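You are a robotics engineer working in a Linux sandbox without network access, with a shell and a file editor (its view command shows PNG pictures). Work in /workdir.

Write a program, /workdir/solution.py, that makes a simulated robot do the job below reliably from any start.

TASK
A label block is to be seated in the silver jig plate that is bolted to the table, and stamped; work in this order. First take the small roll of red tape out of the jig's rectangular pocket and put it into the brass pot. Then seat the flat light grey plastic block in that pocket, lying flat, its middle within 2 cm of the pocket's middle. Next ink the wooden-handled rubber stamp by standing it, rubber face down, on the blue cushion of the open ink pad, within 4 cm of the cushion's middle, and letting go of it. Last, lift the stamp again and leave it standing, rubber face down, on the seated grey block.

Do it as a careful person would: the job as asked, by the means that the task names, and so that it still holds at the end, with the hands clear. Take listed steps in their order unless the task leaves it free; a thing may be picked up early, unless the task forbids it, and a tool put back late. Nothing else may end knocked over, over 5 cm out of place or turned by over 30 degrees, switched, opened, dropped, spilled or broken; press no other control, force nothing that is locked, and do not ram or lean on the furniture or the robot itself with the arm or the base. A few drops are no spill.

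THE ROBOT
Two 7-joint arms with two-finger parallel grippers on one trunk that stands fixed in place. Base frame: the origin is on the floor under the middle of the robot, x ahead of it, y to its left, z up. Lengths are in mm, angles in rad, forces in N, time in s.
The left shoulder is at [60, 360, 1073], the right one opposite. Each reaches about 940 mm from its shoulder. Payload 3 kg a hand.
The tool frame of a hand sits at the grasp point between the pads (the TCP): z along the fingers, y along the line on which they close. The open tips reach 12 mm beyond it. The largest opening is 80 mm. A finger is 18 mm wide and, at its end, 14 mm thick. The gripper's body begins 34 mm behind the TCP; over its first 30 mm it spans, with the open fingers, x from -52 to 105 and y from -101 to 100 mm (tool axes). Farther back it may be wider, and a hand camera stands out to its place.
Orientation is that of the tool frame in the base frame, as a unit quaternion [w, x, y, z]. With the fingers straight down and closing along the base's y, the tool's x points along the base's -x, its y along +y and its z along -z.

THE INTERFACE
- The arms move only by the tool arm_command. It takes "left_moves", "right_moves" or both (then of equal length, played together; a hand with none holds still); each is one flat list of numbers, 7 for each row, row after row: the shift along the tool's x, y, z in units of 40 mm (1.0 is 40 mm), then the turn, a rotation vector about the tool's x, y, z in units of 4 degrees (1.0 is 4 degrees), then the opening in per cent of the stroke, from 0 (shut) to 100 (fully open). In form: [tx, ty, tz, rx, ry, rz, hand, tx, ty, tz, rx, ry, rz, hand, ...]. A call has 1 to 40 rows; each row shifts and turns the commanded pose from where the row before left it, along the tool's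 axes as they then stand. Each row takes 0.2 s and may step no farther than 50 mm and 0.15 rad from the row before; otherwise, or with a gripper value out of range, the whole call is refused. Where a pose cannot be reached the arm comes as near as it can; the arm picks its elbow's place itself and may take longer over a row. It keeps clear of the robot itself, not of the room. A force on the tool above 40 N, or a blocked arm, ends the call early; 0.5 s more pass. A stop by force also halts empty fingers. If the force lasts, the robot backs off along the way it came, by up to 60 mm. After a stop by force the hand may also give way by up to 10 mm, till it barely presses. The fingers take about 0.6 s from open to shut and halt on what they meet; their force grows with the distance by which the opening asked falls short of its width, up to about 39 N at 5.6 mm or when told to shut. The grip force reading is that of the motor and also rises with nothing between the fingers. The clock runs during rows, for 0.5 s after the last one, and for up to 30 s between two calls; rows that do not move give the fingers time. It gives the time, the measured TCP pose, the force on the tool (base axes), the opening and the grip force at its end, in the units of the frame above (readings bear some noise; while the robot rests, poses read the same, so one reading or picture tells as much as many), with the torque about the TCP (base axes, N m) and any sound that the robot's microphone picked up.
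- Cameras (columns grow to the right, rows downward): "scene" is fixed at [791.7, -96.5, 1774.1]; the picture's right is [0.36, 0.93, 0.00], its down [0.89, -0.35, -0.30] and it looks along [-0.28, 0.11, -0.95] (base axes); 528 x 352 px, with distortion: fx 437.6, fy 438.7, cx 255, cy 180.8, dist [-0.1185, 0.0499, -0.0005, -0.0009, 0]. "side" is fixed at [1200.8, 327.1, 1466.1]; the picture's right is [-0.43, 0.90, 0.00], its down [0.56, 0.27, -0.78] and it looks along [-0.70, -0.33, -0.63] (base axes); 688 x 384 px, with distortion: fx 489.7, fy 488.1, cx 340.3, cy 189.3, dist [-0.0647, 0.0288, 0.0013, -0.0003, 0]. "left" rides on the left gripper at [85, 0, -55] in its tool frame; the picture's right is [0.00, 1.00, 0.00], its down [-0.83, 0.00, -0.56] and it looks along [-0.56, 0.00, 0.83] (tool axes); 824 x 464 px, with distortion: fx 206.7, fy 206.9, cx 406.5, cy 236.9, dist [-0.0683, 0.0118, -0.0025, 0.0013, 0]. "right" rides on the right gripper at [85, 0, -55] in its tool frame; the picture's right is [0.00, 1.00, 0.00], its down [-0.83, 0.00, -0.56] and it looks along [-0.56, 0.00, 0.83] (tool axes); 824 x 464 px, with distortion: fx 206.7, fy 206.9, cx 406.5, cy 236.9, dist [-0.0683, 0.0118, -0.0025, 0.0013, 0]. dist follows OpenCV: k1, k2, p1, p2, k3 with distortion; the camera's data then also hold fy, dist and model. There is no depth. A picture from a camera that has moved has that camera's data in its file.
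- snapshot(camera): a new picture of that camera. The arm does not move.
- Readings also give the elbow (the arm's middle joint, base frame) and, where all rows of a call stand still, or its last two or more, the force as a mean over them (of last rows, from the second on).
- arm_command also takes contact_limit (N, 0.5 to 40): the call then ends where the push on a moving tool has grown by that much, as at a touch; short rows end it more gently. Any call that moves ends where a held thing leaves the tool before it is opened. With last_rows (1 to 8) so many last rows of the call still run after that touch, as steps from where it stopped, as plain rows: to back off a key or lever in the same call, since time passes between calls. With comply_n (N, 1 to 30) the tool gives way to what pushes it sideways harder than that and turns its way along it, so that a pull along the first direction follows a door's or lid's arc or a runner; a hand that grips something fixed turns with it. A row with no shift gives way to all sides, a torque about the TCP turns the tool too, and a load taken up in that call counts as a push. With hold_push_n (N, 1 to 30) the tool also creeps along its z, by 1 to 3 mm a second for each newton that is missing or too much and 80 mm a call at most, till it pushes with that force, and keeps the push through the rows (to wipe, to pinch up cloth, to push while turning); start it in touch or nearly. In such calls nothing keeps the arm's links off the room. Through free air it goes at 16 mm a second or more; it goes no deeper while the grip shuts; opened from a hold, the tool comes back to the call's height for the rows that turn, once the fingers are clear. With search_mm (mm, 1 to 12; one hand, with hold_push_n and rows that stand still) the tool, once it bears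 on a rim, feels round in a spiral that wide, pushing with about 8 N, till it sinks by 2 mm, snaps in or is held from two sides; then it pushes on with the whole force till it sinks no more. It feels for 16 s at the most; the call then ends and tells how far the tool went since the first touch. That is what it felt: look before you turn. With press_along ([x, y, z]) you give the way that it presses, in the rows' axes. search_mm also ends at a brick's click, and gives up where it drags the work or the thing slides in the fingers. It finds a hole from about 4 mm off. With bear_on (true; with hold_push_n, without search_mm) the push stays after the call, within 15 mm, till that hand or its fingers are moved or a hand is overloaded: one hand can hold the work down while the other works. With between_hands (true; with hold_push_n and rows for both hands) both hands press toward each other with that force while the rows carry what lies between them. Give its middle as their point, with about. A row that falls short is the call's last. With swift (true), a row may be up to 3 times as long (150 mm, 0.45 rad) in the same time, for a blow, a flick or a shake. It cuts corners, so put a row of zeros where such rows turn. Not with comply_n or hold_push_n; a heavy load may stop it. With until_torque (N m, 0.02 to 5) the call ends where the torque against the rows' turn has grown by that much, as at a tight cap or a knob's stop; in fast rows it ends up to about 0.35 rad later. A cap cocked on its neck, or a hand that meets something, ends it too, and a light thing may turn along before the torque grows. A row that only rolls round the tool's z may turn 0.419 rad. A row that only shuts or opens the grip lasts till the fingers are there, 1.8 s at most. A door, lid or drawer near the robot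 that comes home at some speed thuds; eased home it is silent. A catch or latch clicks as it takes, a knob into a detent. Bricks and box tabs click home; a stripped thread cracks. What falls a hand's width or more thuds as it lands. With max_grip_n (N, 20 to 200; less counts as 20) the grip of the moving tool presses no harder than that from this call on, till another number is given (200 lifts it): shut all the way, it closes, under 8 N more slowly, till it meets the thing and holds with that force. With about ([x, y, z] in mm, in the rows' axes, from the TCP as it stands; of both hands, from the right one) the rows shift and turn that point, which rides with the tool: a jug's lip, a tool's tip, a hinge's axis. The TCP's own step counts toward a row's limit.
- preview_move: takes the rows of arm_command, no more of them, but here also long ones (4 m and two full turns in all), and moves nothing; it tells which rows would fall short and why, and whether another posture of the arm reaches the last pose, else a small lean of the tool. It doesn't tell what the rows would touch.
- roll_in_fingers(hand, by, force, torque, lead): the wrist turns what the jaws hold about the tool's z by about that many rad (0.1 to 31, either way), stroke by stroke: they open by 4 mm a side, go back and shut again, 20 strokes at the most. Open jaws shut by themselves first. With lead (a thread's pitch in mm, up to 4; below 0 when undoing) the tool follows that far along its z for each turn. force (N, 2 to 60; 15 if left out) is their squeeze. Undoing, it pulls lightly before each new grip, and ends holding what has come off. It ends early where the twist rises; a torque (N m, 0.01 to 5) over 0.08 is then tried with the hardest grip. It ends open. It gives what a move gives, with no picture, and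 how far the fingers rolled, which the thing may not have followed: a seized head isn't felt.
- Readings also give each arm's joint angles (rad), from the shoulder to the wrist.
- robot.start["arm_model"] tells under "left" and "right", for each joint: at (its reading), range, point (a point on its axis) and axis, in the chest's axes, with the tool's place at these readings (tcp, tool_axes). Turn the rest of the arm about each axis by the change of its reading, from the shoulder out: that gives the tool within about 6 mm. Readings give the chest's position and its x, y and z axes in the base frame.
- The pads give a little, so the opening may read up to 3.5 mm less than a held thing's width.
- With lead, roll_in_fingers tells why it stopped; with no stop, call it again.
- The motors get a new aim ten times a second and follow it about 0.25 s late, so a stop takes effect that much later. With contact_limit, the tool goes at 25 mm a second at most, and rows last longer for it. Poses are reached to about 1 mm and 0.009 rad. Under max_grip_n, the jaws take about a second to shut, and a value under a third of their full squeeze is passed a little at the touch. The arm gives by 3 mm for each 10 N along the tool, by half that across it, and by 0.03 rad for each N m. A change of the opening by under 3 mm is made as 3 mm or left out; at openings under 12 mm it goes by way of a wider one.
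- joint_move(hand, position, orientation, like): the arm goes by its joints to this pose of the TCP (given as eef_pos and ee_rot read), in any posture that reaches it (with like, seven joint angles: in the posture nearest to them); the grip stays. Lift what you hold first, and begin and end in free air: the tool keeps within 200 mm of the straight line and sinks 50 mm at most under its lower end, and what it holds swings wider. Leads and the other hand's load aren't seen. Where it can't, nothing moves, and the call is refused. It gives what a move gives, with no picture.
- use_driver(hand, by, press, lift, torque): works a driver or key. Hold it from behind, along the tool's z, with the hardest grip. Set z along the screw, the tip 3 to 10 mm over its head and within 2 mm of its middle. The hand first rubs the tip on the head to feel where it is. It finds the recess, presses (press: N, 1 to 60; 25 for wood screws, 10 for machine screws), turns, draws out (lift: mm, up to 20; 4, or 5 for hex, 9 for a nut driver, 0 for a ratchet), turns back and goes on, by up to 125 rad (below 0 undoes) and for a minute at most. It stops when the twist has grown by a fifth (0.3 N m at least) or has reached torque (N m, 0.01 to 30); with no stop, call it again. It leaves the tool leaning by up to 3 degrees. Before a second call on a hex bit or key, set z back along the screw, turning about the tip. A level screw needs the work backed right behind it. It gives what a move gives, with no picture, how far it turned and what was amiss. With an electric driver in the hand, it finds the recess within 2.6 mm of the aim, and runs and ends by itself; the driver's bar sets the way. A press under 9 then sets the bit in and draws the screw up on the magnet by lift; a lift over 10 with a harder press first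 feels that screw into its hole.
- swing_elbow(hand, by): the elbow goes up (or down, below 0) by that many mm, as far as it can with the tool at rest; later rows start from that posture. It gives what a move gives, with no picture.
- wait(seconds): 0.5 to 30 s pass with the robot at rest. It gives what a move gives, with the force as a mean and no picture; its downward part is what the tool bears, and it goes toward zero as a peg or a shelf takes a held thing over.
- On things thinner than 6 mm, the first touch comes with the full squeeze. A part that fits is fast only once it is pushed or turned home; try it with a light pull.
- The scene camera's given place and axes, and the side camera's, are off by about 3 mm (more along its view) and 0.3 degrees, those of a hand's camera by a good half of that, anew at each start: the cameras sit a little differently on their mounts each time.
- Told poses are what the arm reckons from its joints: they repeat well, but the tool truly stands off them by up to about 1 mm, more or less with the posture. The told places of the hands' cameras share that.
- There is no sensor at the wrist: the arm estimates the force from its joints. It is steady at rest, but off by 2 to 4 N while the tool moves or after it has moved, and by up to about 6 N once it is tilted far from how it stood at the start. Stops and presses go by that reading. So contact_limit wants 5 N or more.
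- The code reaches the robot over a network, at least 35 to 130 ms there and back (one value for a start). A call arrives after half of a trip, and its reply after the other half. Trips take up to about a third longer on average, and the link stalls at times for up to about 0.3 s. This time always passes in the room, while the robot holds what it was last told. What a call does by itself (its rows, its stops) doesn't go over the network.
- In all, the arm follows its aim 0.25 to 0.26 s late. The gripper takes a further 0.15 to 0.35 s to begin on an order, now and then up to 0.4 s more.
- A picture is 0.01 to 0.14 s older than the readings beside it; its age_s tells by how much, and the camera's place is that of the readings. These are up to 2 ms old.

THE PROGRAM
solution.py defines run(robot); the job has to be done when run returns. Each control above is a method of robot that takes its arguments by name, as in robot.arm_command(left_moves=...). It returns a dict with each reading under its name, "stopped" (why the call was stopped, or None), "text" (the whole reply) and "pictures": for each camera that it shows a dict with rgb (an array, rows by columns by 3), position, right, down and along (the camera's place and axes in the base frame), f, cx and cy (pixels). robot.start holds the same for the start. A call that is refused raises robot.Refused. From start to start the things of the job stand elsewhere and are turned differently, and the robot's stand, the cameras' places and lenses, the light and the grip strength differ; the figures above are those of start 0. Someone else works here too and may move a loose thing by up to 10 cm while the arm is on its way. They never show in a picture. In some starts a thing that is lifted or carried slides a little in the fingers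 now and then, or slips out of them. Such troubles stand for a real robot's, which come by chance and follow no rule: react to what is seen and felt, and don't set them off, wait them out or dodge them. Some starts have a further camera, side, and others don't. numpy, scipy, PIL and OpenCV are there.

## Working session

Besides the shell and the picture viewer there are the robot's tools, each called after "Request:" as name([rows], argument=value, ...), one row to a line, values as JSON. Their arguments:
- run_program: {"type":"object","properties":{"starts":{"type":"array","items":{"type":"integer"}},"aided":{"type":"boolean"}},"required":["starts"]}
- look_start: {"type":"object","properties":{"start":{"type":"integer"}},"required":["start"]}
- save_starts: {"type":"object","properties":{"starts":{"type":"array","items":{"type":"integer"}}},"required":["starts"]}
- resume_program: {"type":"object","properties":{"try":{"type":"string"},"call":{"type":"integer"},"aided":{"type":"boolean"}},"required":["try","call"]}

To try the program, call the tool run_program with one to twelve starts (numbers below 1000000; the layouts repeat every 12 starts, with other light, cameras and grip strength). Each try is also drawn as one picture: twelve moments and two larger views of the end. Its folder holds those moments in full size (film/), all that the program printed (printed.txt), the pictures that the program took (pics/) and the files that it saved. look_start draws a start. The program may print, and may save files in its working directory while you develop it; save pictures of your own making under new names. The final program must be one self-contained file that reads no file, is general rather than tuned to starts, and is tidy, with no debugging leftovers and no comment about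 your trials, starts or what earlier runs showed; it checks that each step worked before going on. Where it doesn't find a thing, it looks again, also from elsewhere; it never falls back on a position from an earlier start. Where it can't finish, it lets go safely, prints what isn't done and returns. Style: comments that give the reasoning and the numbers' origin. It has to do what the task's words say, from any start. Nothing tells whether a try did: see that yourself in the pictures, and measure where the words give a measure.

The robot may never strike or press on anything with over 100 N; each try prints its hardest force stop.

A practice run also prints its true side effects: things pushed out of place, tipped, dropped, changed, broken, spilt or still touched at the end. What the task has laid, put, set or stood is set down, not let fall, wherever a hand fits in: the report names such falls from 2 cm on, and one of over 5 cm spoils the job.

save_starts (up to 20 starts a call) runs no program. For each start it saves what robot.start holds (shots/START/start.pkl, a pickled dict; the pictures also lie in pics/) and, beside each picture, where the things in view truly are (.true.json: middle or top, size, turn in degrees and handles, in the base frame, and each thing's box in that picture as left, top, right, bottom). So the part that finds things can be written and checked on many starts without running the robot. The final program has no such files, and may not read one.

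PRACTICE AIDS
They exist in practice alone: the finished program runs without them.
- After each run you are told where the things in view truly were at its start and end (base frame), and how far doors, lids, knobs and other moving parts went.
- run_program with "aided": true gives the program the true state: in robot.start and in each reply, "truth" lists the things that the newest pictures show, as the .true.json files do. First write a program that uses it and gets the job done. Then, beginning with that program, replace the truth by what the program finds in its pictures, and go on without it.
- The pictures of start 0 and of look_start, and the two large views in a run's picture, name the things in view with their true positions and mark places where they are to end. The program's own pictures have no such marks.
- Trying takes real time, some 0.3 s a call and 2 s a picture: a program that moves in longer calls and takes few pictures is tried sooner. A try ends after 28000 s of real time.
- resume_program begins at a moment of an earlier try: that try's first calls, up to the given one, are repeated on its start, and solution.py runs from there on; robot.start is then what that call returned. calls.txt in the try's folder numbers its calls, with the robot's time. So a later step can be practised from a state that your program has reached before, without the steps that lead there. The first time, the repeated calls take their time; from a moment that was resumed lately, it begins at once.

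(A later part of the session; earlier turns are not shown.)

```bash
cd /workdir; cat src/c_bench.py
```

```text
# ---------------------------------------------------------------- the bench

# In the order in which they are looked for: the later ones may rest on the earlier.
NAMES = ('pad', 'jig', 'block', 'pot', 'tape', 'stamp')
WORK_RADIUS = 1100.0  # neither arm gets farther from the robot's middle
CELL = 5.0            # the maps' cells
# The maps cover all that the arms can reach, to either side.
CORNER = np.array([-500.0, -1300.0])
GRID = np.stack(np.meshgrid(np.arange(CORNER[0], 1200, CELL), np.arange(CORNER[1], 1300, CELL),
                            [0.0], indexing='ij'), axis=-1)[:, :, 0]


def cells(points):
    """Map positions of points, as (column, row) like the pixels of a picture."""
    return ((np.asarray(points)[..., :2] - CORNER) / CELL)[..., ::-1]


def on_map(chart, points):
    index = np.round(cells(points)).astype(int)
    return chart[np.clip(index[..., 1], 0, chart.shape[0] - 1),
                 np.clip(index[..., 0], 0, chart.shape[1] - 1)]


def footprint(parts):
    return paint(GRID.shape[:2], [cells(part) for part in parts]) > 0


def inset(mask):
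    """For each cell of a mask, the distance to the nearest cell outside it."""
    return cv2.distanceTransform(mask.astype(np.uint8), cv2.DIST_L2, 5) * CELL


class Bench:
    """What is known of the bench and of the things on it."""

    def __init__(self):
        self.things = {}
        self.top = self.inside = self.bare = None
        self.fixtures = []              # (height, distance map) of all that isn't a known thing
        self.edge = self.inward = None  # a point of the front edge, and the way in from it

    # -- the top and its front edge

    @staticmethod
    def stretch(views):
        """The points of the largest stretch of the top's red-brown colour."""
        coloured = np.any([view.sample(view.table & view.seen, GRID + TABLE * UP) > 0.5
                           for view in views], axis=0)
        bare = opened(coloured, 2)
        count, labels, stats, _ = cv2.connectedComponentsWithStats(grown(bare, 8).astype(np.uint8))
        if count < 2:
            raise Setback('the bench is not in sight')
        return GRID[bare & (labels == 1 + np.argmax(stats[1:, cv2.CC_STAT_AREA]))]

    def find_top(self, scene, others=()):
        """The top is the rectangle round that stretch.  Its front edge is taken from the scene
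        camera, which is over the bench: from before it one also sees its front, in the same colour."""
        points = self.stretch([scene])
        nearest = points[np.argmin(np.linalg.norm(points, axis=1))]

        def straightness(angle):  # how much of the top lies along its front if that is the way in
            depth = points @ heading(angle)
            return np.sum(depth < np.percentile(depth, 0.1) + 15)

        self.inward = max(bearing(nearest) + np.arange(-45, 45, 0.5), key=straightness)
        frame = turn('z', self.inward)
        low, high = np.percentile(points @ frame, (0.05, 99.95), axis=0)
        self.edge = frame @ [low[0], (low[1] + high[1]) / 2, TABLE]
        self.fit_edge(scene, self.edge, (high[1] - low[1]) / 2, 25.0)
        frame = turn('z', self.inward)
        low, high = np.percentile(self.stretch([scene, *others]) @ frame, (0.05, 99.95), axis=0)
        low[0] = self.edge @ frame[:, 0]
        self.top = footprint([(box(*(high - low)[:2], 0, 0) + (low + high) / 2) @ frame.T])
        self.inside = inset(self.top)

    def fit_edge(self, view, near, span, slack):
        """Fit the front edge to where the top's colour ends; says whether it was seen."""
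        inward, left = heading(self.inward), heading(self.inward + 90)
        foot = self.edge + left * ((near - self.edge) @ left)
        along, across = np.arange(-span, span, 4.0), np.arange(-slack, slack, 0.5)
        grid = foot + along[:, None, None] * left + across[None, :, None] * inward
        colour = view.sample(view.table, grid)
        # The best place for a step from 0 to 1 in each line across the edge.
        step = np.argmin(np.cumsum(colour - 0.5, axis=1), axis=1)
        good = ((view.sample(view.seen, grid).min(axis=1) > 0.5)
                & (colour[:, :8].mean(axis=1) < 0.2) & (colour[:, -8:].mean(axis=1) > 0.8))
        if good.sum() < 20:
            return False
        points = np.column_stack([along, across[step]])[good].astype(np.float32)
        dx, dy, x, y = cv2.fitLine(points, cv2.DIST_WELSCH, 1.5, 0.001, 0.001).ravel()
        self.edge = foot + x * left + y * inward
        self.inward -= np.degrees(np.arctan(dy / dx))
        return True

    def from_edge(self, point):
        return float((point - self.edge) @ heading(self.inward))

    # -- the things

    def tape_in_pot(self):
        tape, pot = self.things.get('tape'), self.things.get('pot')
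        return bool(tape and pot and apart(tape.at, pot.at) < POT_RADIUS)

    def support(self, name, point):
        """The height of what a thing at that place would rest on."""
        height = TABLE
        jig, pad, block, pot = (self.things.get(key) for key in ('jig', 'pad', 'block', 'pot'))
        if jig and jig.covers(point, JIG):
            height += POCKET[2] if jig.covers(point, POCKET) else JIG[2]
        if pad and pad.covers(point, CUSHION):
            height = TABLE + CUSHION[2]
        if block and name != 'block' and block.covers(point, BLOCK):
            height = block.at[2] + BLOCK[2]
        if pot and name == 'tape' and apart(pot.at, point) < POT_RADIUS:
            height = TABLE + POT_FLOOR
        return height

    def guesses(self, patch, posture, yaws):
        """Poses of a thing in one posture whose outlines sit on the patch."""
        view, name = patch.view, patch.name
        body = np.vstack(SHAPES[name]) @ posture.T
        face = np.vstack(FACES[name]) @ posture.T
        middle = (face.min(axis=0) + face.max(axis=0)) / 2
        lift = -min(body[:, 2].min(), 0.0)
        floor = TABLE
        for _ in range(2):  # the place tells the support, and the support the place
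            point = view.at_height(patch.middle, floor + lift + middle[2])
            if point is None or np.hypot(*point[:2]) > WORK_RADIUS or not on_map(grown(self.top, 4), point):
                return []
            floor = TABLE if name in ('pot', 'pad') else self.support(name, point)
        point[2] = floor + lift + middle[2]
        return [Thing(name, point - turn('z', yaw) @ middle, turn('z', yaw) @ posture) for yaw in yaws]

    def find_coloured(self, view, name, least):
        """The tape, pot, stamp or pad, if a pose of it overlaps a patch by at least that share."""
        level, half_turn, full_turn = np.eye(3), range(0, 180, 20), range(0, 360, 20)
        postures = {'pot': [(level, [0])], 'pad': [(level, half_turn)],
                    'tape': [(level, [0]), (turn('x', 90), half_turn)],
                    # Fallen, it lies on a long side or leans on an end and the knob.
                    'stamp': [(level, half_turn), (turn('x', 91), full_turn),
                              (turn('y', 109), full_turn)]}[name]
        known = self.things.get(name)
        best, best_overlap = None, least
        # The tape in the pot hides much of the brass, so the two make one patch.
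        for mask in patches(view, name, *['tape'] * (name == 'pot' and self.tape_in_pot())):
            patch = Patch(view, name, mask)
            if name == 'tape' and self.in_pot(patch):
                return Thing(name, self.things['pot'].at + (POT_FLOOR + TAPE_RADIUS) * UP, turn('x', 90))
            for posture, yaws in postures:
                guesses = self.guesses(patch, posture, yaws)
                if not guesses or best_overlap > 0.88:
                    continue
                sizes = [(view.outline(guess.parts(FACES)) & patch.open).sum() for guess in guesses]
                if not 0.4 * min(sizes) < patch.mask.sum() < 2.5 * max(sizes):
                    continue
                thing, overlap = patch.explain(guesses, (6.0, 6.0, 10.0) if len(yaws) > 1 else (6.0, 6.0))
                # From afar two postures can look alike: a change of posture has to be plain.
                if thing.upright != (known.upright if known else True):
                    overlap -= 0.08
                if overlap > best_overlap and patch.in_sight(thing) > least - 0.1:
                    best, best_overlap = thing, overlap
        if best and name == 'pad':  # the lid is on the side where the bench is hidden
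            flipped = Thing(name, best.at, turn('z', 180) @ best.axes)
            lid = np.array([(x, y, 5) for x in range(-45, 50, 10) for y in range(45, 105, 10)])
            best = max(best, flipped, key=lambda pad: np.mean(
                view.sample(~view.table, (lid @ pad.axes.T + pad.at)[None])
                * on_map(self.top, lid @ pad.axes.T + pad.at)))
        return best

    def in_pot(self, patch):
        """Whether the patch shows within the pot's mouth, and fills some of it."""
        pot = self.things.get('pot')
        if not pot or patch.view.depth(pot.at) < 50:
            return False
        mouth = patch.view.outline([lathe((POT_RADIUS + 3, POT_HEIGHT)) + pot.at])
        return (patch.mask & mouth).sum() > max(0.9 * patch.mask.sum(), 0.04 * mouth.sum())

    def find_plate(self, view, name):
        """The jig or the block: a pale grey rectangle of its size with the bench around it."""
        length, width, height = JIG if name == 'jig' else BLOCK
        level = GRID + (TABLE + height) * UP
        seen = (view.sample(view.seen, level) > 0.5) & self.top
        table = (view.sample(view.table, level) > 0.5) & seen
        if table.sum() < 200:
            return None
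        # Against the bench nearby the plates are twice as bright or more; glare and the pad's lid less.
        light = view.sample(view.light, level)
        total, count = [cv2.blur(values * table, (51, 51)) for values in (light, np.ones_like(light))]
        bright = light * count > 1.5 * total
        pale, table = bright & (view.sample(view.grey, level) > 0.5), table & ~bright
        others = [part for key, thing in self.things.items()
                  if key != name and key in ('jig', 'pad') for part in thing.parts()]
        seen &= ~footprint(others) & ~grown(view.sample(view.colour['tape'], level) > 0.5, 1)
        charts = [(np.where(pale, 1.0, -1.0 * table) * seen).astype(np.float32),
                  (table & seen).astype(np.float32), seen.astype(np.float32)]
        best, best_score = None, 0.0
        for yaw in range(0, 180, 6):
            face, rim = [paint((53, 53), [cells(box(length + more, width + more, 0, 0) @ turn('z', yaw).T
                                                + np.append(CORNER + 26 * CELL, 0))]).astype(np.float32)
                         for more in (-5, 25)]
            rim -= face
            filled, framed, face_seen, rim_seen = [cv2.filter2D(charts[index], -1, kernel / kernel.sum())
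                                                   for index, kernel in ((0, face), (1, rim), (2, face), (2, rim))]
            # A third of it may be hidden or overhang; what shows has to be right.
            score = (filled + 0.7 * framed) * ((face_seen > 0.55) & (filled > 0.85 * face_seen) & (framed > 0.42 * rim_seen))
            cell = np.unravel_index(np.argmax(score), score.shape)
            if score[cell] > best_score:
                best, best_score = Thing(name, GRID[cell] + TABLE * UP, turn('z', yaw)), score[cell]
        return best and fit_plate(view, best)

    def find_on_jig(self, view):
        """The block on the jig, grey on grey, seen from straight above: the rectangle of its size
        with the most edges along its sides and the fewest within.  The empty pocket looks much
        the same, so only a touch tells that the block is there."""
        jig, best, best_score = self.things['jig'], None, -np.inf
        span = np.arange(-150.0, 151.0)  # a millimetre apart, midway between its heights when seated and not
        square = np.stack(np.meshgrid(span, span, [BLOCK[2] + (POCKET[2] + JIG[2]) / 2], indexing='ij'), axis=-1)[:, :, 0]
        sides = [np.full((int(across) + 1, int(along) - 8), -3 / across / along, np.float32)
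                 for across, along in (BLOCK[:2], BLOCK[1::-1])]
        for kernel in sides:
            kernel[:5] = kernel[-5:] = 0
            kernel[[0, -1]] = 0.5 / kernel.shape[1]
        over_jig = np.abs(span) < 70
        for yaw in jig.yaw + np.arange(0, 180, 1.5):
            grid = square @ turn('z', yaw).T + jig.at
            shade = cv2.GaussianBlur(view.sample(np.log(view.light + 4), grid), (0, 0), 0.8)
            # A faint edge counts nearly as much as a stark one, such as the jig's own outline.
            along, across = [np.tanh(np.abs(slope) / 0.015) for slope in np.gradient(shade)]
            score = cv2.filter2D(along, -1, sides[0]) + cv2.filter2D(across, -1, sides[1].T)
            score[~np.outer(over_jig, over_jig)] = -np.inf
            cell = np.unravel_index(np.argmax(score), score.shape)
            if score[cell] > best_score:
                best, best_score = Thing('block', (*grid[cell][:2], TABLE + JIG[2]), turn('z', yaw), 5.0), score[cell]
        return best

    def update(self, view, wanted, others=()):
        """Take in what a picture shows; gives those of the wanted things that it doesn't.

        The others are seen in passing, often aslant or half hidden, so they
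        count only where the picture is good and they have plainly moved.
        """
        missing = []
        for name in (name for name in NAMES if name in wanted or name in others):
            if name in ('jig', 'block'):
                thing = self.find_plate(view, name)
            else:
                thing = self.find_coloured(view, name, 0.65 if name in wanted else 0.8)
            if not thing:
                missing += [name] * (name in wanted)
                continue
            thing.doubt = 2 + 4 * view.grain(thing.at)
            known = self.things.get(name)
            moved = not known or apart(thing.at, known.at) > thing.doubt + known.doubt
            if name in wanted:  # a coarse sight that agrees with a fine one doesn't replace it
                take = moved or thing.upright != known.upright or thing.doubt < max(known.doubt, 10)
            else:
                take = known and moved and thing.upright == known.upright and thing.doubt < 15
            if take:
                self.things[name] = thing
        return missing

    # -- what is in the way

    def chart_fixtures(self, views, shoulders):
        """Heights of what else stands on the bench.

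        A place is free from that height up at which a camera sees the bench
        or a known thing through it.  Stretches under 45 mm wide that hide the
        bench (ports, scratches, the cord) are flat.
        """
        known = [part for thing in self.things.values() for part in thing.parts()]
        clear = [(view, (view.table | grown(view.outline(known), 3)) & view.seen) for view in views]
        self.fixtures, standing = [], self.inside > 20
        for height in (45.0, 70.0, 95.0, 120.0):
            free = np.any([view.sample(mask, GRID + (TABLE + height) * UP) > 0.5 for view, mask in clear], axis=0)
            standing = opened(standing & ~opened(free, 2), 4)
            self.fixtures.append((TABLE + min(height + 25, TALLEST), inset(~standing)))
        # Beside the bench nothing was measured, and a cabinet stands there: keep above 1080.
        beside = ((GRID - self.edge) @ heading(self.inward) > -110) & (inset(~self.top) > 140)
        self.fixtures.append((1080.0, inset(~beside)))
        # The robot itself: each arm's column, and the beam that they stand on.
        self.fixtures += [(1140.0, inset(~footprint([lathe((80, 0)) + shoulder]))) for shoulder in shoulders]
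        self.fixtures.append((745.0, inset(~footprint([box(420, 1100, 0, 0)]))))
        self.bare = self.top & closed(views[0].sample(views[0].table & views[0].seen, GRID + TABLE * UP) > 0.5, 1)
        self.bare |= footprint(known) & self.top

    def obstacles(self, but=(), with_top=False):
        """The fixtures and all things but those named."""
        layers = self.fixtures + [(TABLE, inset(~self.top))] * with_top
        for name, thing in self.things.items():
            if name not in but:
                layers += [(part[:, 2].max(), inset(~footprint([part]))) for part in thing.parts()]
        return Obstacles(layers)

    def all_round(self):
        """What the forearm has to keep off.  It never comes as low as the tape."""
        return self.obstacles(but=['tape'], with_top=True)

    def free_spots(self, name):
        """Bare places, 25 mm apart, that have 55 mm of room and lie well in from the edges."""
        others = [part for key, thing in self.things.items() if key != name for part in thing.parts()]
        room = (inset(self.bare & ~footprint(others)) > 55) & (self.inside > 75)
        return GRID[::5, ::5][room[::5, ::5]] + TABLE * UP


class Obstacles:
    """Upright prisms, each given by its height and a map of the distance to it."""

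    def __init__(self, layers):
        self.heights = np.array([height for height, _ in layers])
        self.maps = np.stack([chart for _, chart in layers], axis=-1)

    def clearance(self, points):
        above = np.maximum(points[:, 2:] - self.heights, 0)
        return float(np.hypot(on_map(self.maps, points), above).min())

    def lift(self, points, margin):
        """By how much the points must rise to pass over all that is within the margin."""
        needed = self.heights + margin - points[:, 2:]
        return np.max(needed, where=on_map(self.maps, points) < margin, initial=-np.inf)
```

```bash
cd /workdir; cat src/d_arm.py
```

```text
# ---------------------------------------------------------------- the arms
# A hand's pose is (x, y, z, yaw, pitch, roll).  With all angles 0 the fingers
# point down and the camera is on the side toward -x.  Pitch leans the fingers
# about their closing line, above 0 with the camera under; roll tips that line.

FINGERS_DOWN = np.diag([-1.0, 1.0, -1.0])
STROKE, TIP = 80.0, 12.0
CAMERA = np.array([85.0, 0.0, -55.0])


def pose_at(point, yaw, pitch=0.0, roll=0.0):
    return np.array([*point, yaw, pitch, roll], float)


def axes_of(pose):
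    return turn('z', pose[3]) @ turn('y', -pose[4]) @ turn('x', -pose[5]) @ FINGERS_DOWN


def pose_of(point, axes):
    lean = axes @ FINGERS_DOWN
    return pose_at(point, bearing(lean[:, 0]), bearing((np.hypot(*lean[:2, 0]), lean[2, 0])),
                   -bearing((lean[2, 2], lean[2, 1])))


def shifted(pose, offset):
    return pose + [*offset, 0, 0, 0]


def placed(points, pose):
    return points @ axes_of(pose).T + pose[:3]


def between(start, end, step, angle):
    """Poses from start (left out) to end, no more than a step and an angle apart."""
    change = end - start
    count = int(np.ceil(max(np.linalg.norm(change[:3]) / step, np.linalg.norm(change[3:]) / angle, 1)))
    return [start + change * (index + 1) / count for index in range(count)]


def in_hand(thing, pose):
    axes = axes_of(pose)
    return Thing(thing.name, (thing.at - pose[:3]) @ axes, axes.T @ thing.axes)


def in_room(held, pose):
    return Thing(held.name, placed(held.at, pose), axes_of(pose) @ held.axes)


def hand_for(held, at, axes):
    """The hand's pose that brings what it holds to that place and attitude."""
    hand = axes @ held.axes.T
    return pose_of(at - hand @ held.at, hand)


def lattice(xs, ys, zs):
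    return np.array(list(itertools.product(xs, ys, zs)), float)


def finger_parts(gap):
    """Both fingers in the tool's frame: 14 mm thick at the tip, 27 at the root."""
    return [np.vstack([lattice((-9, 9), side * (gap / 2 + np.array([0, 14])), [TIP]),
                       lattice((-13, 13), side * (gap / 2 + np.array([0, 27])), [-34])])
            for side in (-1, 1)]


# The underside of the gripper, its box at the back, the camera, and the wrist.
HAND = np.vstack([lattice((-28, 0, 28), np.linspace(-101, 101, 13), (-36, -66)),
                  lattice([-53], (-30, 0, 30), (-46, -76)),
                  lattice((55, 80, 103), (-22, 0, 22), (-54, -84)),
                  lathe((50, -105), (55, -140), (85, -175), (100, -215))])


@functools.lru_cache
def hand_points(gap):
    return np.vstack([HAND, *finger_parts(gap), *[(part[:4] + part[4:]) / 2 for part in finger_parts(gap)]])


class Chain:
    """The joints of one arm, from the robot's own model of it.

    The arm places its elbow by the least change of its joints at each step.
    Doing the same here foretells where its wrist and forearm will be.
    """

    THICKNESS = 58.0  # the radius of the forearm and the wrist

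    def __init__(self, start, side):
        model, chest = start['arm_model'][side], np.array(start['chest axes'])
        self.points = np.vstack([model['point'], model['tcp']]) @ chest + start['chest position']
        self.axes = np.array(model['axis']) @ chest
        self.tool = (np.array(model['tool_axes']) @ chest).T
        self.at = np.array(model['at'])
        self.low, self.high = np.array(model['range']).T
        # Half stretched with the fingers down: the elbow straight up, then swung out to either side.
        upright = np.array([0.0, 0.3, 0.0, 1.9, 0.0, np.pi - 2.2, (self.low[6] + self.high[6]) / 2])
        pose, self.stances = self.pose(upright), [upright]
        for swing in (0.6, -0.6, 1.2, -1.2):
            joints = upright
            for _ in range(6):
                joints = self.solve(joints + swing / 6 * np.array([1, 0, -1, 0, 0, 0, 0]), pose)
            self.stances.append(joints)

    def frames(self, joints):
        """The places of the seven joints and the TCP, the joints' axes, and the tool's."""
        turns = Rotation.from_rotvec(self.axes * (joints - self.at)[:, None]).as_matrix()
        turns = np.array(list(itertools.accumulate(turns, np.matmul)))
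        links = np.einsum('nij,nj->ni', turns, np.diff(self.points, axis=0))
        return (np.cumsum([self.points[0], *links], axis=0),
                np.einsum('nij,nj->ni', turns, self.axes), turns[-1] @ self.tool)

    def pose(self, joints):
        points, _, tool = self.frames(joints)
        return pose_of(points[7], tool)

    def clearance(self, joints, obstacles):
        """Of the forearm and the wrist, where the forearm bulges 70 mm along the sixth joint's axis."""
        points, axes, tool = self.frames(joints)
        forearm = np.linspace(points[5], points[3], 5)
        balls = np.vstack([forearm, forearm[:2] + 70 * axes[5], forearm[:2] - 70 * axes[5],
                           points[7] - 207 * tool[:, 2]])
        return obstacles.clearance(balls) - self.THICKNESS

    def solve(self, joints, pose):
        """Joint angles near these for a pose nearby, or None."""
        goal = axes_of(pose)
        for _ in range(6):
            points, axes, tool = self.frames(joints)
            error = np.append((pose[:3] - points[7]) / 1000, Rotation.from_matrix(goal @ tool.T).as_rotvec())
            if np.abs(error).max() < 0.002:
                return joints
            rates = np.hstack([np.cross(axes, points[7] - points[:7]) / 1000, axes])
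            joints = joints + rates @ np.linalg.solve(rates.T @ rates + 1e-5 * np.eye(6), error)
        return None

    def follow(self, joints, poses, obstacles, spare=0.0):
        """The joint angles at the end of a path that begins at these; None if on the way a joint
        comes to its stop or has to whip round, or a link comes too near to something.

        A plan keeps something to spare, so that it still holds from a slightly different posture.
        """
        room = min(8 + 8 * spare, self.clearance(joints, obstacles) - 3)
        low, high = self.low + 0.03 + 0.09 * spare, self.high - 0.03 - 0.09 * spare
        low, high = np.minimum(low, joints - 0.02), np.maximum(high, joints + 0.02)
        for start, end in zip(poses, poses[1:]):
            for pose in between(start, end, 40.0, 10.0):
                last, joints = joints, self.solve(joints, pose)
                if (joints is None or np.abs(joints - last).max() > 0.8 - 0.3 * spare
                        or (joints < low).any() or (joints > high).any() or self.clearance(joints, obstacles) < room):
                    return None
        return joints


class Arm:
    """One arm: its reach, its rows and its camera."""

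    def __init__(self, robot, side):
        self.robot, self.side, self.reading = robot, side, robot.start
        self.sign = 1 if side == 'left' else -1
        self.chain = Chain(robot.start, side)
        self.shoulder = self.chain.points[0]
        self.opening = STROKE
        self.held = None   # the thing in the fingers, in the tool's frame
        self.shunned = []  # poses that it has failed to get to
        self.mount = np.zeros(3)  # how far its camera sits from where it is said to, in the tool's frame

    @property
    def gap(self):
        return self.reading[self.side + '_finger_gap']

    @property
    def joints(self):
        return np.array(self.reading[self.side + '_joint angles'])

    @property
    def pose(self):
        w, x, y, z = self.reading[self.side + '_ee_rot']
        return self.wound(pose_of(self.reading[self.side + '_eef_pos'],
                                  Rotation.from_quat([x, y, z, w]).as_matrix()))

    # -- what it can do

    def twist(self, pose):
        """The last joint's turn from the middle of its range, which is 164 degrees each way."""
        return wrap(pose[3] - bearing(pose[:3] - self.shoulder) + 45 * self.sign)

    def wound(self, pose):
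        """The same pose, its yaw counted so that no move passes the last joint's stop."""
        middle = bearing(pose[:3] - self.shoulder) - 45 * self.sign
        return pose_at(pose[:3], middle + self.twist(pose), *pose[4:])

    def wrist(self, pose):
        """By the arm's model it lies 207 mm behind the TCP and 88 to the side, about toward the shoulder."""
        along = axes_of(pose)[:, 2]
        behind = pose[:3] - 207 * along
        side = self.shoulder - behind
        side -= along * (side @ along)
        return behind + 88 * side / np.linalg.norm(side)

    def slack(self, pose):
        """The reach to spare: the wrist gets from 230 to 719 mm from the shoulder."""
        distance = np.linalg.norm(self.wrist(pose) - self.shoulder)
        return min(719 - distance, distance - 230)

    def posture_for(self, poses, obstacles, spare=1.0):
        """Joint angles, aloft over the first of these poses, from which the arm gets
        down to it, through the others and up again.  Or None."""
        top = self.aloft(poses[0])
        turned = np.zeros(7)
        turned[0] = np.radians(bearing(top[:3] - self.shoulder)) * self.chain.axes[0, 2]
        turned[6] = np.radians(self.twist(top)) * self.sign
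        for stance in self.chain.stances:
            start = pose_at(self.chain.pose(stance + turned)[:3], top[3])
            joints = self.chain.follow(stance + turned, [start, top], obstacles)
            if joints is not None and self.chain.follow(
                    joints, [top, *poses, self.aloft(poses[-1])], obstacles, spare) is not None:
                return joints.tolist()
        return None

    def drift(self, path, obstacles):
        """How far the third joint, which swings the elbow out, is turned at the end of a path (rad)."""
        return abs(self.chain.follow(self.joints, [self.pose, *path], obstacles)[2])

    def aloft(self, pose):
        """A pose above this one, well within reach, from which a move by the joints is safe:
        it may sink 50 mm, the hand reaches 105 lower, and all on the bench is under 925."""
        offset = pose[:3] - 207 * axes_of(pose)[:, 2] - self.shoulder
        distance = np.hypot(*offset[:2])
        shift = (np.clip(distance, 380, 640) - distance) * heading(bearing(offset))
        return shifted(pose, shift + max(1090 - pose[2], 0) * UP)

    # -- moving

    def rows(self, poses, step, angle):
        rows, last = [], self.pose
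        for target in poses:
            for pose in between(last, target, step, angle):
                axes = axes_of(last)
                spin = Rotation.from_matrix(axes.T @ axes_of(pose)).as_rotvec(degrees=True)
                rows.append([*((pose - last)[:3] @ axes / 40), *(spin / 4), 100 * self.opening / STROKE])
                last = pose
        return rows

    def call(self, control, **arguments):
        try:
            return control(**arguments)
        except self.robot.Refused as refusal:
            raise Setback(f'the {self.side} arm refused: {refusal}') from refusal

    def fail(self, pose, reason):
        self.shunned.append(pose)
        raise Setback(f'the {self.side} arm does not get through: {reason}')

    def preview(self, path):
        """Ask the robot, which also knows its own body, before setting out."""
        rows = self.rows([*path[:-1:max(len(path) // 12, 1)], path[-1]], 300.0, 45.0)
        text = self.call(self.robot.preview_move, **{self.side + '_moves': np.ravel(rows).tolist()})['text']
        if 'fall short' in text:
            self.fail(path[-1], text)

    def send(self, rows, **options):
        """Play the rows; gives the reason if they were cut short."""
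        for first in range(0, len(rows), 40):
            moves = {self.side + '_moves': np.ravel(rows[first:first + 40]).tolist()}
            self.reading = self.call(self.robot.arm_command, **moves, **options)
            if self.reading['stopped']:
                break
        stopped = self.reading['stopped']
        if self.held and ('left the tool' in (stopped or '') or self.gap < 4):
            name, self.held = self.held.name, None
            raise Setback(f'the {name} slipped out of the fingers')
        return stopped

    def move(self, *poses, step=45.0, angle=7.0):
        """Go through the poses in free air."""
        stopped = self.send(self.rows(poses, step, angle))
        miss = self.pose - poses[-1]
        if stopped or np.linalg.norm(miss[:3]) > 8 or np.abs(wrap(miss[3:])).max() > 4:
            self.fail(poses[-1], stopped or 'it fell short')

    def feel(self, pose, force=6.0):
        """Go slowly toward a pose; says whether the hand touched something on the way."""
        stopped = self.send(self.rows([pose], 4.0, 2.0), contact_limit=force)
        if stopped and 'blocked' in stopped:
            self.fail(pose, stopped)
        return bool(stopped)

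    def swing(self, pose, joints):
        """Go to a pose by the joints, into that posture."""
        x, y, z, w = Rotation.from_matrix(axes_of(pose)).as_quat().tolist()
        self.reading = self.call(self.robot.joint_move, hand=self.side, position=pose[:3].tolist(),
                                 orientation=[w, x, y, z], like=joints)
        if self.reading['stopped']:
            self.fail(pose, self.reading['stopped'])

    def set_gap(self, opening):
        self.opening = opening
        self.send([[0.0] * 6 + [100 * opening / STROKE]])

    # -- looking

    def body(self):
        """Convex parts that take in the upper arm, the forearm and the hand."""
        points, ball = self.chain.frames(self.joints)[0], lathe((55, -55), (80, 0), (55, 55))
        behind = points[7] - 150 * axes_of(self.pose)[:, 2]
        return ([np.vstack([ball + start, ball + end]) for start, end in
                 ((points[0], points[3]), (points[3], points[5]), (points[5], behind))]
                + [placed(hand_points(round(self.gap)), self.pose)])

    def view(self):
        """A picture from the hand's camera, in which the hand itself counts as unseen."""
        picture = dict(self.robot.snapshot(camera=self.side)['pictures'][self.side])
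        picture['position'] = picture['position'] + axes_of(self.pose) @ self.mount
        own = finger_parts(self.gap) + [lattice((-28, 15), (-101, 101), (-34, -50))]
        return View(picture, [placed(part, self.pose) for part in own])

    def calibrate(self):
        """The camera sits up to 5 mm off its told place.  Find that from the open fingers: each black
        pad meets its pale finger 9.6 mm behind its face, along a side and then across its root."""
        corners = np.array([(9, 9.3, TIP), (9, 9.6, -3.7), (-9, 9.8, -3.7)]) + (0, self.gap / 2, 0)
        seam = np.vstack([np.linspace(start, end, 12)[2:-2] for start, end in zip(corners, corners[1:])])
        pale, black = [np.vstack([seam + (0, more, 0), (seam + (0, more, 0)) * (1, -1, 1)]) for more in (1, -1)]
        view, best = self.view(), np.zeros(3)
        for steps in (np.arange(-7.0, 7.5), np.arange(-1.0, 1.1, 0.2)):
            shifts = best + lattice(steps, steps, steps)
            outside, inside = [view.sample(view.light, placed(points - shifts[:, None], self.pose))
                               for points in (pale, black)]
            best = shifts[np.argmax((outside - inside).sum(axis=1))]
        self.mount += best

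    def check_hold(self, view):
        """See how the tape or the stamp lies in the fingers now: between the flat
        pads it can slide two ways and turn about the closing line."""
        pose, held = self.pose, self.held
        expected = view.outline(in_room(held, pose).parts())
        masks = [mask for mask in patches(view, held.name) if (mask & expected).any()]
        if not masks:
            return
        patch = Patch(view, held.name, max(masks, key=lambda mask: (mask & expected).sum()))

        def posed(change):
            tilt = turn('y', change[2] if len(change) > 2 else 0.0)
            return in_room(Thing(held.name, tilt @ held.at + [change[0], 0, change[1]], tilt @ held.axes), pose)

        round_about_pads = abs(held.axes[1, 2]) > 0.9 and held.name == 'tape'
        thing, _ = fit(view, patch.weight, posed, np.array([3.0, 3.0, 8.0][:3 - round_about_pads]))
        # The grip is known to 2 mm, as well as this fit, so only a plainly better pose replaces it.
        # Glare can hide a part of the thing, so some of it has to show where it was not expected.
        stray = (patch.mask & ~grown(expected, 3)).sum() / patch.mask.sum()
        if stray > 0.005 and patch.overlap(thing) > max(patch.overlap(in_room(held, pose)) + 0.05, 0.87):
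            self.held = in_hand(thing, pose)
```

```bash
cd /workdir; cat src/e_plan.py
```

```text
# ---------------------------------------------------------------- planning

HOVER = 60.0   # the hand looks once more from this far above a grip
MARGIN = 9.0   # the least clearance: a picture's error and the maps' coarseness


def cost_of(option):
    return option[0]


def strain(arm, pose, points, obstacles):
    """How awkward a pose is, or None where it is out of reach or in something's way."""
    slack, twist = min(arm.slack(pose), arm.slack(shifted(pose, HOVER * UP))), abs(arm.twist(pose))
    if slack < 5 or twist > 152:
        return None
    wrist = arm.wrist(pose)  # with its bulge it takes 80 mm
    clearance = min(obstacles.clearance(placed(points, pose)),
                    obstacles.clearance(wrist[None]) - 80, wrist[2] - TABLE - 80)
    if clearance < MARGIN:
        return None
    failures = sum(apart(pose, other) < 40 and np.abs(wrap(pose - other)[3:]).max() < 25 for other in arm.shunned)
    return max(35 - slack, 0) + 1.5 * max(30 - clearance, 0) + 0.3 * max(twist - 110, 0) + 60 * failures


def effort(start, end):
    """The cost of a move, on the scale of `strain`."""
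    change = np.abs(end - start)
    return 0.02 * np.linalg.norm(change[:3]) + 0.05 * change[3] + 0.1 * change[4:].sum()


def ranked(arm, start, options, gap, obstacles, spread=15.0):
    """The possible ones of (cost, pose, note), cheapest first, with the move from
    start and their strain added; those dearer than the best by the spread are left out."""
    options = [(cost, arm.wound(pose), note) for cost, pose, note in options]
    options = sorted(((cost + effort(start, pose), pose, note) for cost, pose, note in options), key=cost_of)
    result, best = [], np.inf
    for cost, pose, note in options:
        if cost > best + spread:
            break
        extra = strain(arm, pose, hand_points(gap), obstacles)
        if extra is not None:
            result.append((cost + extra, pose, note))
            best = min(best, cost + extra)
    return sorted(result, key=cost_of)


def taut(heights):
    """The lowest string that passes over all these heights."""
    heights, index = np.array(heights), np.arange(len(heights))
    for first, last in itertools.combinations(index, 2):
        span = index[first:last + 1]
        heights[span] = np.maximum(heights[span], np.interp(span, (first, last), heights[[first, last]]))
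    return heights


def paths(arm, bench, goal):
    """Ways to a pose over or round what stands between, the best first.

    A load is carried low, so that it takes no harm if it slips, and over the bench.
    """
    start, held, points = arm.pose, arm.held, hand_points(round(arm.gap))
    obstacles = bench.obstacles(but=[held.name] if held else [], with_top=True)
    margin, detours = 25.0, [0]
    if held:
        points = np.vstack([points, *held.parts()])
        margin, detours = 15.0, [0, 50, -50, 100, -100, 160, -160]
    across = heading(bearing(goal - start) + 90)
    found = []
    for detour in detours:
        via = shifted((start + goal) / 2, detour * across)
        if detour and on_map(bench.inside, placed(held.at, via)) < 50:
            continue
        path = np.array([start, *between(start, via, 25.0, 7.0), *between(via, goal, 25.0, 7.0)])
        needed = np.array([pose[2] + obstacles.lift(placed(points, pose), margin) for pose in path])
        needed = np.max([needed, np.append(needed[1:], 0), np.append(0, needed[:-1])], axis=0)
        needed[[0, -1]] = np.maximum(needed[[0, -1]], (start[2], goal[2]))
        path[:, 2] = taut(np.maximum(needed, TABLE))
        found.append((3 * path[:, 2].mean() + 0.4 * (apart(start, via) + apart(via, goal)), [*path, goal]))
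    return [path for _, path in sorted(found, key=cost_of)]


def route(arm, bench, poses, spare=0.0):
    """The best way to the first of these poses that the arm can take from its present
    posture, so that it also gets through the others and up again.  Or None."""
    obstacles, beyond = bench.all_round(), [*poses[1:], arm.aloft(poses[-1])]
    return next((path for path in paths(arm, bench, poses[0])
                 if arm.chain.follow(arm.joints, [arm.pose, *path, *beyond], obstacles, spare) is not None), None)


# Each of these yields (cost, the hand's pose, the thing as it would lie in the hand).

YAWS = range(0, 360, 15)


def grips_on_flat_tape(tape):
    """From outside, leaning by 30 degrees, so that a quarter turn stands it on edge with
    the hand still off the bench.  The fingers' lowest corners stay 6 mm above its underside."""
    for yaw in YAWS:
        pose = pose_at(tape.at + 12 * UP - 3 * heading(yaw), yaw, 30)
        yield 0.0, pose, in_hand(Thing('tape', tape.at, turn('z', yaw)), pose)


def grips_on_standing_tape(tape):
    """By its faces, near the top of its wall: so it reaches the pot's floor while the
    gripper's body is still above the rim.  The ring is round, so any lean gives the same hold."""
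    held = Thing('tape', (0, 0, 26), turn('x', 90))
    for side, pitch in itertools.product((90, -90), (0, 15, -15, 30, -30)):
        pose = pose_at(tape.at, bearing(tape.axes[:, 2]) + side, pitch)
        yield 0.2 * abs(pitch), shifted(pose, -axes_of(pose) @ held.at), held


def grips_on_standing_stamp(stamp):
    """By the round knob, from any side; leaning the hand adds up to 105 mm of reach."""
    for yaw, pitch in itertools.product(YAWS, (0, 15, -15, 30, -30, 45, -45, -55)):
        pose = pose_at(stamp.at + (KNOB - 2) * UP, yaw, pitch)
        yield 0.3 * abs(pitch), pose, in_hand(stamp, pose)


def grips_on_lying_stamp(stamp):
    """By the knob, leaning so that a quarter turn stands it up."""
    knob = stamp.at + stamp.axes @ ((KNOB - 2) * UP)
    for side, pitch in ((0, -35), (0, -45), (180, 35)):
        pose = pose_at(knob + 3 * UP, bearing(stamp.axes[:, 2]) + side, pitch)
        yield 0.5 * abs(pitch + 45), pose, in_hand(stamp, pose)


# Each of these yields (cost, the hand's pose with the thing set down, None).

def places_on_edge(held, spots):
    """The tape on edge.  The closing line stays level, and a tilt in the fingers is undone."""
    tilt = np.degrees(np.arctan2(-held.axes[0, 2], -held.axes[2, 2]))  # 30 as gripped flat
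    pitches = [wrap(tilt - 90, 180)] if abs(held.axes[1, 2]) < 0.5 else [0, 15, 30]
    for (cost, spot), yaw, pitch in itertools.product(spots, range(0, 360, 30), pitches):
        pose = pose_at(spot + TAPE_RADIUS * UP, yaw, max(pitch, -64))
        yield cost + 0.2 * max(pitch, 0), shifted(pose, -axes_of(pose) @ held.at), None


def places_in_pot(held, pot):
    """The fingers' roots have 5 mm of room in the mouth, so the hand may lean but little."""
    for yaw, pitch in itertools.product(YAWS, (0, 6, -6, 12, -12)):
        pose = pose_at(pot.at + (POT_FLOOR + TAPE_RADIUS) * UP, yaw, pitch)
        yield 2.0 * abs(pitch), shifted(pose, -axes_of(pose) @ held.at), None


def places_on_face(held, base, size):
    """The stamp on the cushion or the block, its whole rubber 4 mm in from the face's edges."""
    top = base.at + size[2] * UP
    for angle in (0, 10, -10, 20, -20, 30, -30, 45, -45, 60, -60, 90):
        reach = np.abs(turn('z', angle)[:2, :2]) @ (31, 16)
        room = np.array(size[:2]) / 2 - reach - 4
        if room.min() < 0:
            continue
        for flip, along, across in itertools.product((0, 180), (0, 1, -1), (0, 1, -1)):
            offset = np.minimum(room, (18, 10)) * (along, across)
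            at = top + base.axes @ [*offset, 0]
            yield (0.25 * abs(angle) + 1.2 * np.linalg.norm(offset),
                   hand_for(held, at, turn('z', base.yaw + angle + flip)), None)


def places_on_bench(held, spots):
    for (cost, spot), yaw in itertools.product(spots, range(0, 360, 30)):
        yield cost, hand_for(held, spot, turn('z', yaw)), None


def views_from_above(point):
    """The camera at a point; straight under it, it sees no side faces of what lies there.
    It looks 34 degrees toward the fingers, so the hand leans the other way."""
    for yaw in range(0, 360, 30):
        pose = pose_at(point, yaw, -18)
        yield 0.0, shifted(pose, -axes_of(pose) @ CAMERA), None


def presses_on(block, spot, angles):
    """Both fingertips on the block about a spot, as far apart as it has room for."""
    for angle, pitch in itertools.product(angles, (0, 15, 30)):
        room = np.array(BLOCK[:2]) / 2 - np.abs(spot) - 12
        gap = min(2 * np.min(room / np.maximum(np.abs(heading(angle + 90)[:2]), 0.01)) - 14, 72)
        drop = TIP * np.cos(np.radians(pitch)) + 9 * np.sin(np.radians(pitch))
        at = block.at + block.axes @ [*spot, 0] + (BLOCK[2] + drop) * UP
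        yield 0.2 * (72 - gap) + 0.5 * pitch, pose_at(at, block.yaw + angle, pitch), round(gap)


class Scoop:
    """The hand as it holds the block by its faces.

    Its fingers point along a heading and slope down; `side` says whether its
    camera is to their left (1) or their right (-1).
    """

    OVERHANG = 26.0  # of the block's 80 mm: its middle stays 14 mm on the bench
    BITE = 19.0      # how far the lower finger reaches under it, 7 mm short of the bench

    def __init__(self, arm, side, forward, slope):
        self.arm, self.side, self.forward = arm, side, heading(forward)
        self.angles = (forward - 90 * side, 0.0, -(90 - slope) * side)
        self.along = self.forward * np.cos(np.radians(slope)) - UP * np.sin(np.radians(slope))
        self.above = self.forward * np.sin(np.radians(slope)) + UP * np.cos(np.radians(slope))

    def with_tip(self, point, gap):
        """The pose that has the lower fingertip's inner edge at a point."""
        return self.arm.wound(pose_at(point - TIP * self.along + gap / 2 * self.above, *self.angles))

    def with_far_edge(self, point):
        """The pose that has the held block's lower far edge at a point."""
        return self.with_tip(point - (BLOCK[1] - self.BITE) * self.along, BLOCK[2])

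    def taking(self, middle):
        """The way to a block at the edge with the jaws 40 mm open: down beside the bench, in
        with the lower tip 14 mm under the block, up till that tips it, and away with it."""
        far_edge = middle + BLOCK[1] / 2 * self.forward
        under = self.with_tip(far_edge - (BLOCK[1] - self.BITE) * self.forward - 14 * UP, 40.0)
        before, grip = shifted(under, -35 * self.along), self.with_far_edge(far_edge)
        return [shifted(before, 50 * UP - 10 * self.forward), shifted(before, -10 * self.forward), before,
                under, grip, shifted(grip, 25 * UP + 30 * self.forward)]

    def laying(self, middle):
        """The way to lay the block: down on its far edge; then, with the jaws 48 mm open, the
        lower fingertip lets the near edge down along an arc, and is drawn out from under it."""
        far_edge = middle + BLOCK[1] / 2 * self.forward
        down = self.with_far_edge(far_edge)
        arc = [self.with_tip(far_edge + reach * (np.sin(slope) * UP - np.cos(slope) * self.forward), 48.0)
               for slope, reach in zip(np.radians([30, 20, 13, 11]), (66, 70, 74, 78))]
        return [shifted(down, 25 * UP), down, *arc, shifted(arc[-1], -18 * self.forward),
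                shifted(arc[-1], 60 * UP - 28 * self.forward)]


def grip_width(held):
    if held.name == 'tape':
        return TAPE_WIDTH if abs(held.axes[1, 2]) > 0.5 else 2 * TAPE_RADIUS
    return 30.0 if held.name == 'stamp' else BLOCK[2]


def letting_go(held):
    """The opening with which the fingers leave a thing."""
    return min(grip_width(held) + 30, STROKE)
```

```bash
cd /workdir; sed -n 1,260p src/f_job.py
```

```text
# ---------------------------------------------------------------- the job

class Job:
    def __init__(self, robot):
        self.robot, self.bench = robot, Bench()
        self.things = self.bench.things
        self.arms = [Arm(robot, 'right'), Arm(robot, 'left')]
        self.busy = None  # the arm that is out over the bench
        self.seated = self.inked = False

    # -- getting about and looking

    def travel(self, arm, poses):
        """Bring one arm to the first of these poses, in a posture that is good for the others too.

        The other arm is put out of the way first.  Along straight paths the elbow drifts,
        so an empty hand that would end up awkwardly rises and goes by its joints instead.
        """
        if self.busy is not arm:
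            self.retire()
        self.busy = arm
        path, all_round = route(arm, self.bench, poses, spare=float(not arm.held)), self.bench.all_round()
        if not arm.held and not (path and arm.drift(path, all_round) < max(abs(arm.joints[2]) + 0.1, 0.8)):
            # The poses may have shifted a little since they were planned.
            joints = arm.posture_for(poses, all_round) or arm.posture_for(poses, all_round, spare=0.4)
            if not joints:
                arm.fail(poses[0], 'no posture leads there')
            stopped = arm.send(arm.rows(paths(arm, self.bench, arm.aloft(arm.pose))[0], 45.0, 7.0))
            if arm.pose[2] < 1060:
                arm.fail(poses[0], stopped or 'it cannot rise')
            arm.swing(arm.aloft(poses[0]), joints)
            path = route(arm, self.bench, poses)
        if not path:
            arm.fail(poses[0], 'no way leads there')
        arm.preview(path + poses[1:2])
        arm.move(*path)

    def retire(self):
        """The busy arm goes off to its own side, above the cabinet and out of the scene camera's way."""
        if self.busy:
            arm, inward = self.busy, self.bench.inward
            place = arm.shoulder + 400 * heading(inward + 42 * arm.sign)
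            self.travel(arm, [arm.wound(pose_at((place[0], place[1], 1150.0), inward + 20 * arm.sign))])
            self.busy = None

    def scene(self):
        picture = self.robot.snapshot(camera='scene')['pictures']['scene']
        return View(picture, [part for arm in self.arms for part in arm.body()])

    def begin(self):
        """Get the arms out of the picture, then chart the bench."""
        self.bench.find_top(self.scene())
        for self.busy in self.arms:
            self.busy.set_gap(STROKE)
            self.busy.calibrate()
            self.retire()
        views = [self.scene()] + [arm.view() for arm in self.arms]
        self.bench.find_top(views[0], views[1:])
        self.bench.update(views[0], NAMES)
        self.bench.chart_fixtures(views, [arm.shoulder for arm in self.arms])

    def survey(self):
        """Find the things anew; what the scene camera misses, the hands look for."""
        self.retire()
        bench = self.bench
        # The jig is bolted down, and on the jig the block can't be told from afar.
        settled = ['jig'] + ['block'] * self.block_on_jig()
        missing = bench.update(self.scene(), [name for name in NAMES if name not in self.things or name not in settled],
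                               ['block'])
        self.seated &= self.block_on_jig()
        left = heading(bench.inward + 90)
        middle = bench.edge - left * (bench.edge @ left) + 130 * heading(bench.inward)
        places = [self.things[name].at for name in (*missing, 'pot', 'jig') if name in self.things]
        for place in places + [middle + offset * left for offset in (0, 250, -250, 500, -500)]:
            if missing and on_map(bench.top, place):
                with contextlib.suppress(Setback):
                    missing = bench.update(self.view_from_above((*place[:2], TABLE), 240.0).view(), missing)
        if missing:
            raise Setback(f'the {" and the ".join(missing)} cannot be found')

    def block_on_jig(self):
        jig, block = self.things.get('jig'), self.things.get('block')
        return bool(jig and block and jig.covers(block.at, JIG))

    def look(self, arm, *wanted):
        """Refresh what the hand's camera shows.  What is wanted and not there
        may have been moved, so it is looked for by the scene camera and from higher up."""
        view = arm.view()
        others = ['pad', 'pot', 'stamp'] + ['tape'] * (not self.bench.tape_in_pot())
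        if arm.held:
            others = [name for name in others if name != arm.held.name]
            arm.check_hold(view)
        missing = self.bench.update(view, wanted, others)
        if missing:
            missing = self.bench.update(self.scene(), missing)
        if missing and arm.slack(shifted(arm.pose, 70 * UP)) > 5:
            arm.move(shifted(arm.pose, 70 * UP))
            view = arm.view()
            missing = self.bench.update(view, missing)
        if missing:
            raise Setback(f'the {" and the ".join(missing)} is not where it was')
        return view

    def choose(self, options, gap, but=(), arms=None, lift=0.0, then=lambda pose, note: []):
        """The cheapest option that an arm gets down to from `lift` above it, and on from,
        as a plan: (arm, poses, note), the poses being above it, at it, and what follows."""
        obstacles, all_round, options = self.bench.obstacles(but), self.bench.all_round(), list(options)
        found = [(cost, arm, pose, note) for arm in arms or self.arms
                 for cost, pose, note in ranked(arm, arm.pose, options, gap, obstacles, spread=40.0)]
        for _, arm, pose, note in sorted(found, key=cost_of)[:30]:
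            poses = [shifted(pose, lift * UP), pose, *then(pose, note)]
            if route(arm, self.bench, poses) if arm.held else arm.posture_for(poses, all_round):
                return arm, poses, note
        raise Setback('no pose of a hand is free and in reach')

    def view_from_above(self, point, height=190.0):
        """Bring a camera over a point; gives its arm."""
        arm, poses, _ = self.choose(views_from_above(point + height * UP), STROKE)
        self.travel(arm, poses)
        return arm

    def hover_over(self, plan, *needed):
        """Go above the planned pose and look; plan anew till the plan holds at close range."""
        arm, poses, note = plan()
        for _ in range(4):
            self.travel(arm, poses)
            self.look(arm, *needed)
            last, (arm, poses, note) = arm, plan()
            change = poses[0] - arm.pose
            if (arm is last and np.linalg.norm(change[:3]) < 20 and np.abs(change[3:]).max() < 10
                    and route(arm, self.bench, poses)):
                arm.move(poses[0])
                return arm, poses[1], note
        raise Setback('things do not stay where they are')

    # -- the tape and the stamp: picking up and setting down

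    def beneath(self, point):
        """The flat things in or on which a point is."""
        return [key for key, size in (('jig', JIG), ('pad', CUSHION), ('block', BLOCK))
                if self.things[key].covers(point, size)]

    def plan_transfer(self, name, grips, places, target):
        """The best (arm, poses, hold) for a grip after which there is also a place, or None."""
        thing = self.things[name]
        here = self.bench.obstacles(but=[name, *self.beneath(thing.at)])
        there = self.bench.obstacles(but=[name, *target])
        plans, best = [], np.inf
        for arm in self.arms:
            for cost, pose, held in ranked(arm, arm.pose, grips(thing), STROKE, here, spread=np.inf):
                if cost > best + 10:
                    break
                for extra, end, _ in ranked(arm, pose, places(held), letting_go(held), there)[:4]:
                    best = min(best, cost + extra)
                    plans.append((cost + extra, arm, pose, held, end))
        all_round = self.bench.all_round()
        for _, arm, pose, held, end in sorted(plans, key=cost_of)[:80]:
            above = shifted(pose, HOVER * UP)
            poses = [above, pose, above, shifted(end, HOVER * UP), end]
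            if arm.posture_for(poses, all_round):
                return arm, poses, held
        return None

    def spots_toward(self, name, goal):
        """(cost, place) of bare places on the way to a goal, from which one arm can go on to it."""
        def stretch(arm, point, limit):  # 800 mm is the reach with a hand nearly upright, 880 leaning
            distance = apart(arm.shoulder, point)
            return 0.1 * max(distance - limit + 100, 0) + 100 * (distance > limit)

        start = self.things[name].at
        spots = [(0.05 * (apart(spot, start) + apart(spot, goal))
                  + min(stretch(arm, spot, 850) + stretch(arm, goal, 800 if name == 'tape' else 880)
                        for arm in self.arms), spot) for spot in self.bench.free_spots(name)]
        return sorted(spots, key=cost_of)[:40]

    def transfer(self, name, goal, places):
        """Take the tape or the stamp a step toward its goal.

        Where it can't go there in one grip (the tape lies flat, or no arm
        reaches both ends) it is stood on a bare place on the way.
        """
        def plan():
            thing, at = self.things[name], self.things[goal].at
            spots = self.spots_toward(name, at)
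            if name == 'tape':
                grips = grips_on_flat_tape if thing.upright else grips_on_standing_tape
                ways = [(places, [goal])] * (not thing.upright)
                ways.append((lambda held: places_on_edge(held, spots), []))
            else:
                grips = grips_on_standing_stamp if thing.upright else grips_on_lying_stamp
                ways = [(places, self.beneath(at)), (lambda held: places_on_bench(held, spots), [])]
            for way, target in ways:
                found = self.plan_transfer(name, grips, way, target)
                if found:
                    return found[0], found[1], (found[2], way, target)
            raise Setback(f'no hand can take the {name} on')

        arm, pose, (held, way, target) = self.hover_over(plan, name)
        self.pick(arm, pose, held)
        self.set_down(arm, way, target)
        self.look(arm, name)

    def pick(self, arm, pose, held):
        arm.set_gap(STROKE if grip_width(held) > 25 else 60.0)
        if arm.feel(pose, 10.0):
            arm.fail(pose, f'it met something on its way down to the {held.name}')
        arm.set_gap(0.0)
        if abs(arm.gap - grip_width(held)) > 6:
            arm.set_gap(STROKE)
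            raise Setback(f'the fingers did not close on the {held.name}')
        arm.held = held
        arm.move(shifted(arm.pose, 20 * UP), step=10.0)

    def set_down(self, arm, places, target):
        name = arm.held.name
        # Over the pot the tape has to clear the rim; elsewhere it is kept close to where it goes.
        height = POT_HEIGHT + 12 if 'pot' in target else 25.0
        needed = [key for key in target if key in ('pot', 'pad')]

        def plan():
            return self.choose(places(arm.held), letting_go(arm.held), [name, *target], [arm], height)

        for _ in range(3):
            _, pose, _ = self.hover_over(plan, *needed)
            arm.feel(shifted(pose, -6 * UP))
            if arm.pose[2] < pose[2] + 7:
                break
            arm.shunned.append(pose)
            arm.move(shifted(pose, height * UP), step=15.0)
        else:
            raise Setback(f'the {name} catches on something on its way down')
        held, arm.held = arm.held, None
        self.things[name] = in_room(held, arm.pose)
        self.things[name].doubt = 8.0
        arm.set_gap(arm.gap + 7 if 'pot' in target else letting_go(held))
        arm.move(shifted(arm.pose, max(height, HOVER) * UP), step=15.0)

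    # -- the block

    def ways_into_pocket(self):
        """(cost, hand, poses) for laying the block in, from before the jig or from behind it.

        A slope of 45 degrees lets it down most gently; the wrist's stop or the bench may ask for more.
        """
        jig, obstacles = self.things['jig'], self.bench.obstacles(but=['block'], with_top=True)
        forward = self.bench.inward + wrap(jig.yaw + 90 - self.bench.inward, 180)
        for arm, side, about, slope in itertools.product(self.arms, (1, -1), (0, 180), (45, 54, 62)):
            hand = Scoop(arm, side, forward + about, slope)
            # The pocket is 4 mm wider than the block: its far edge goes down 3.5 mm from the wall.
            poses = hand.laying(jig.at + POCKET[2] * UP - 1.5 * hand.forward)
            if (min(obstacles.clearance(placed(HAND, pose)) for pose in poses) > 5
                    and arm.posture_for(poses, obstacles)):
                yield (about / 6 + slope - 45 + 10 * (side != arm.sign)
                       + max(40 - arm.slack(poses[0]), 0)), hand, poses

    def slides_to(self, goal, obstacles):
        """The first leg of a free way for the block: straight, or else along the edge first.  Or None."""
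        block, left = self.things['block'], heading(self.bench.inward + 90)
        corner = Thing('block', block.at + left * ((goal.at - block.at) @ left), goal.axes)
```

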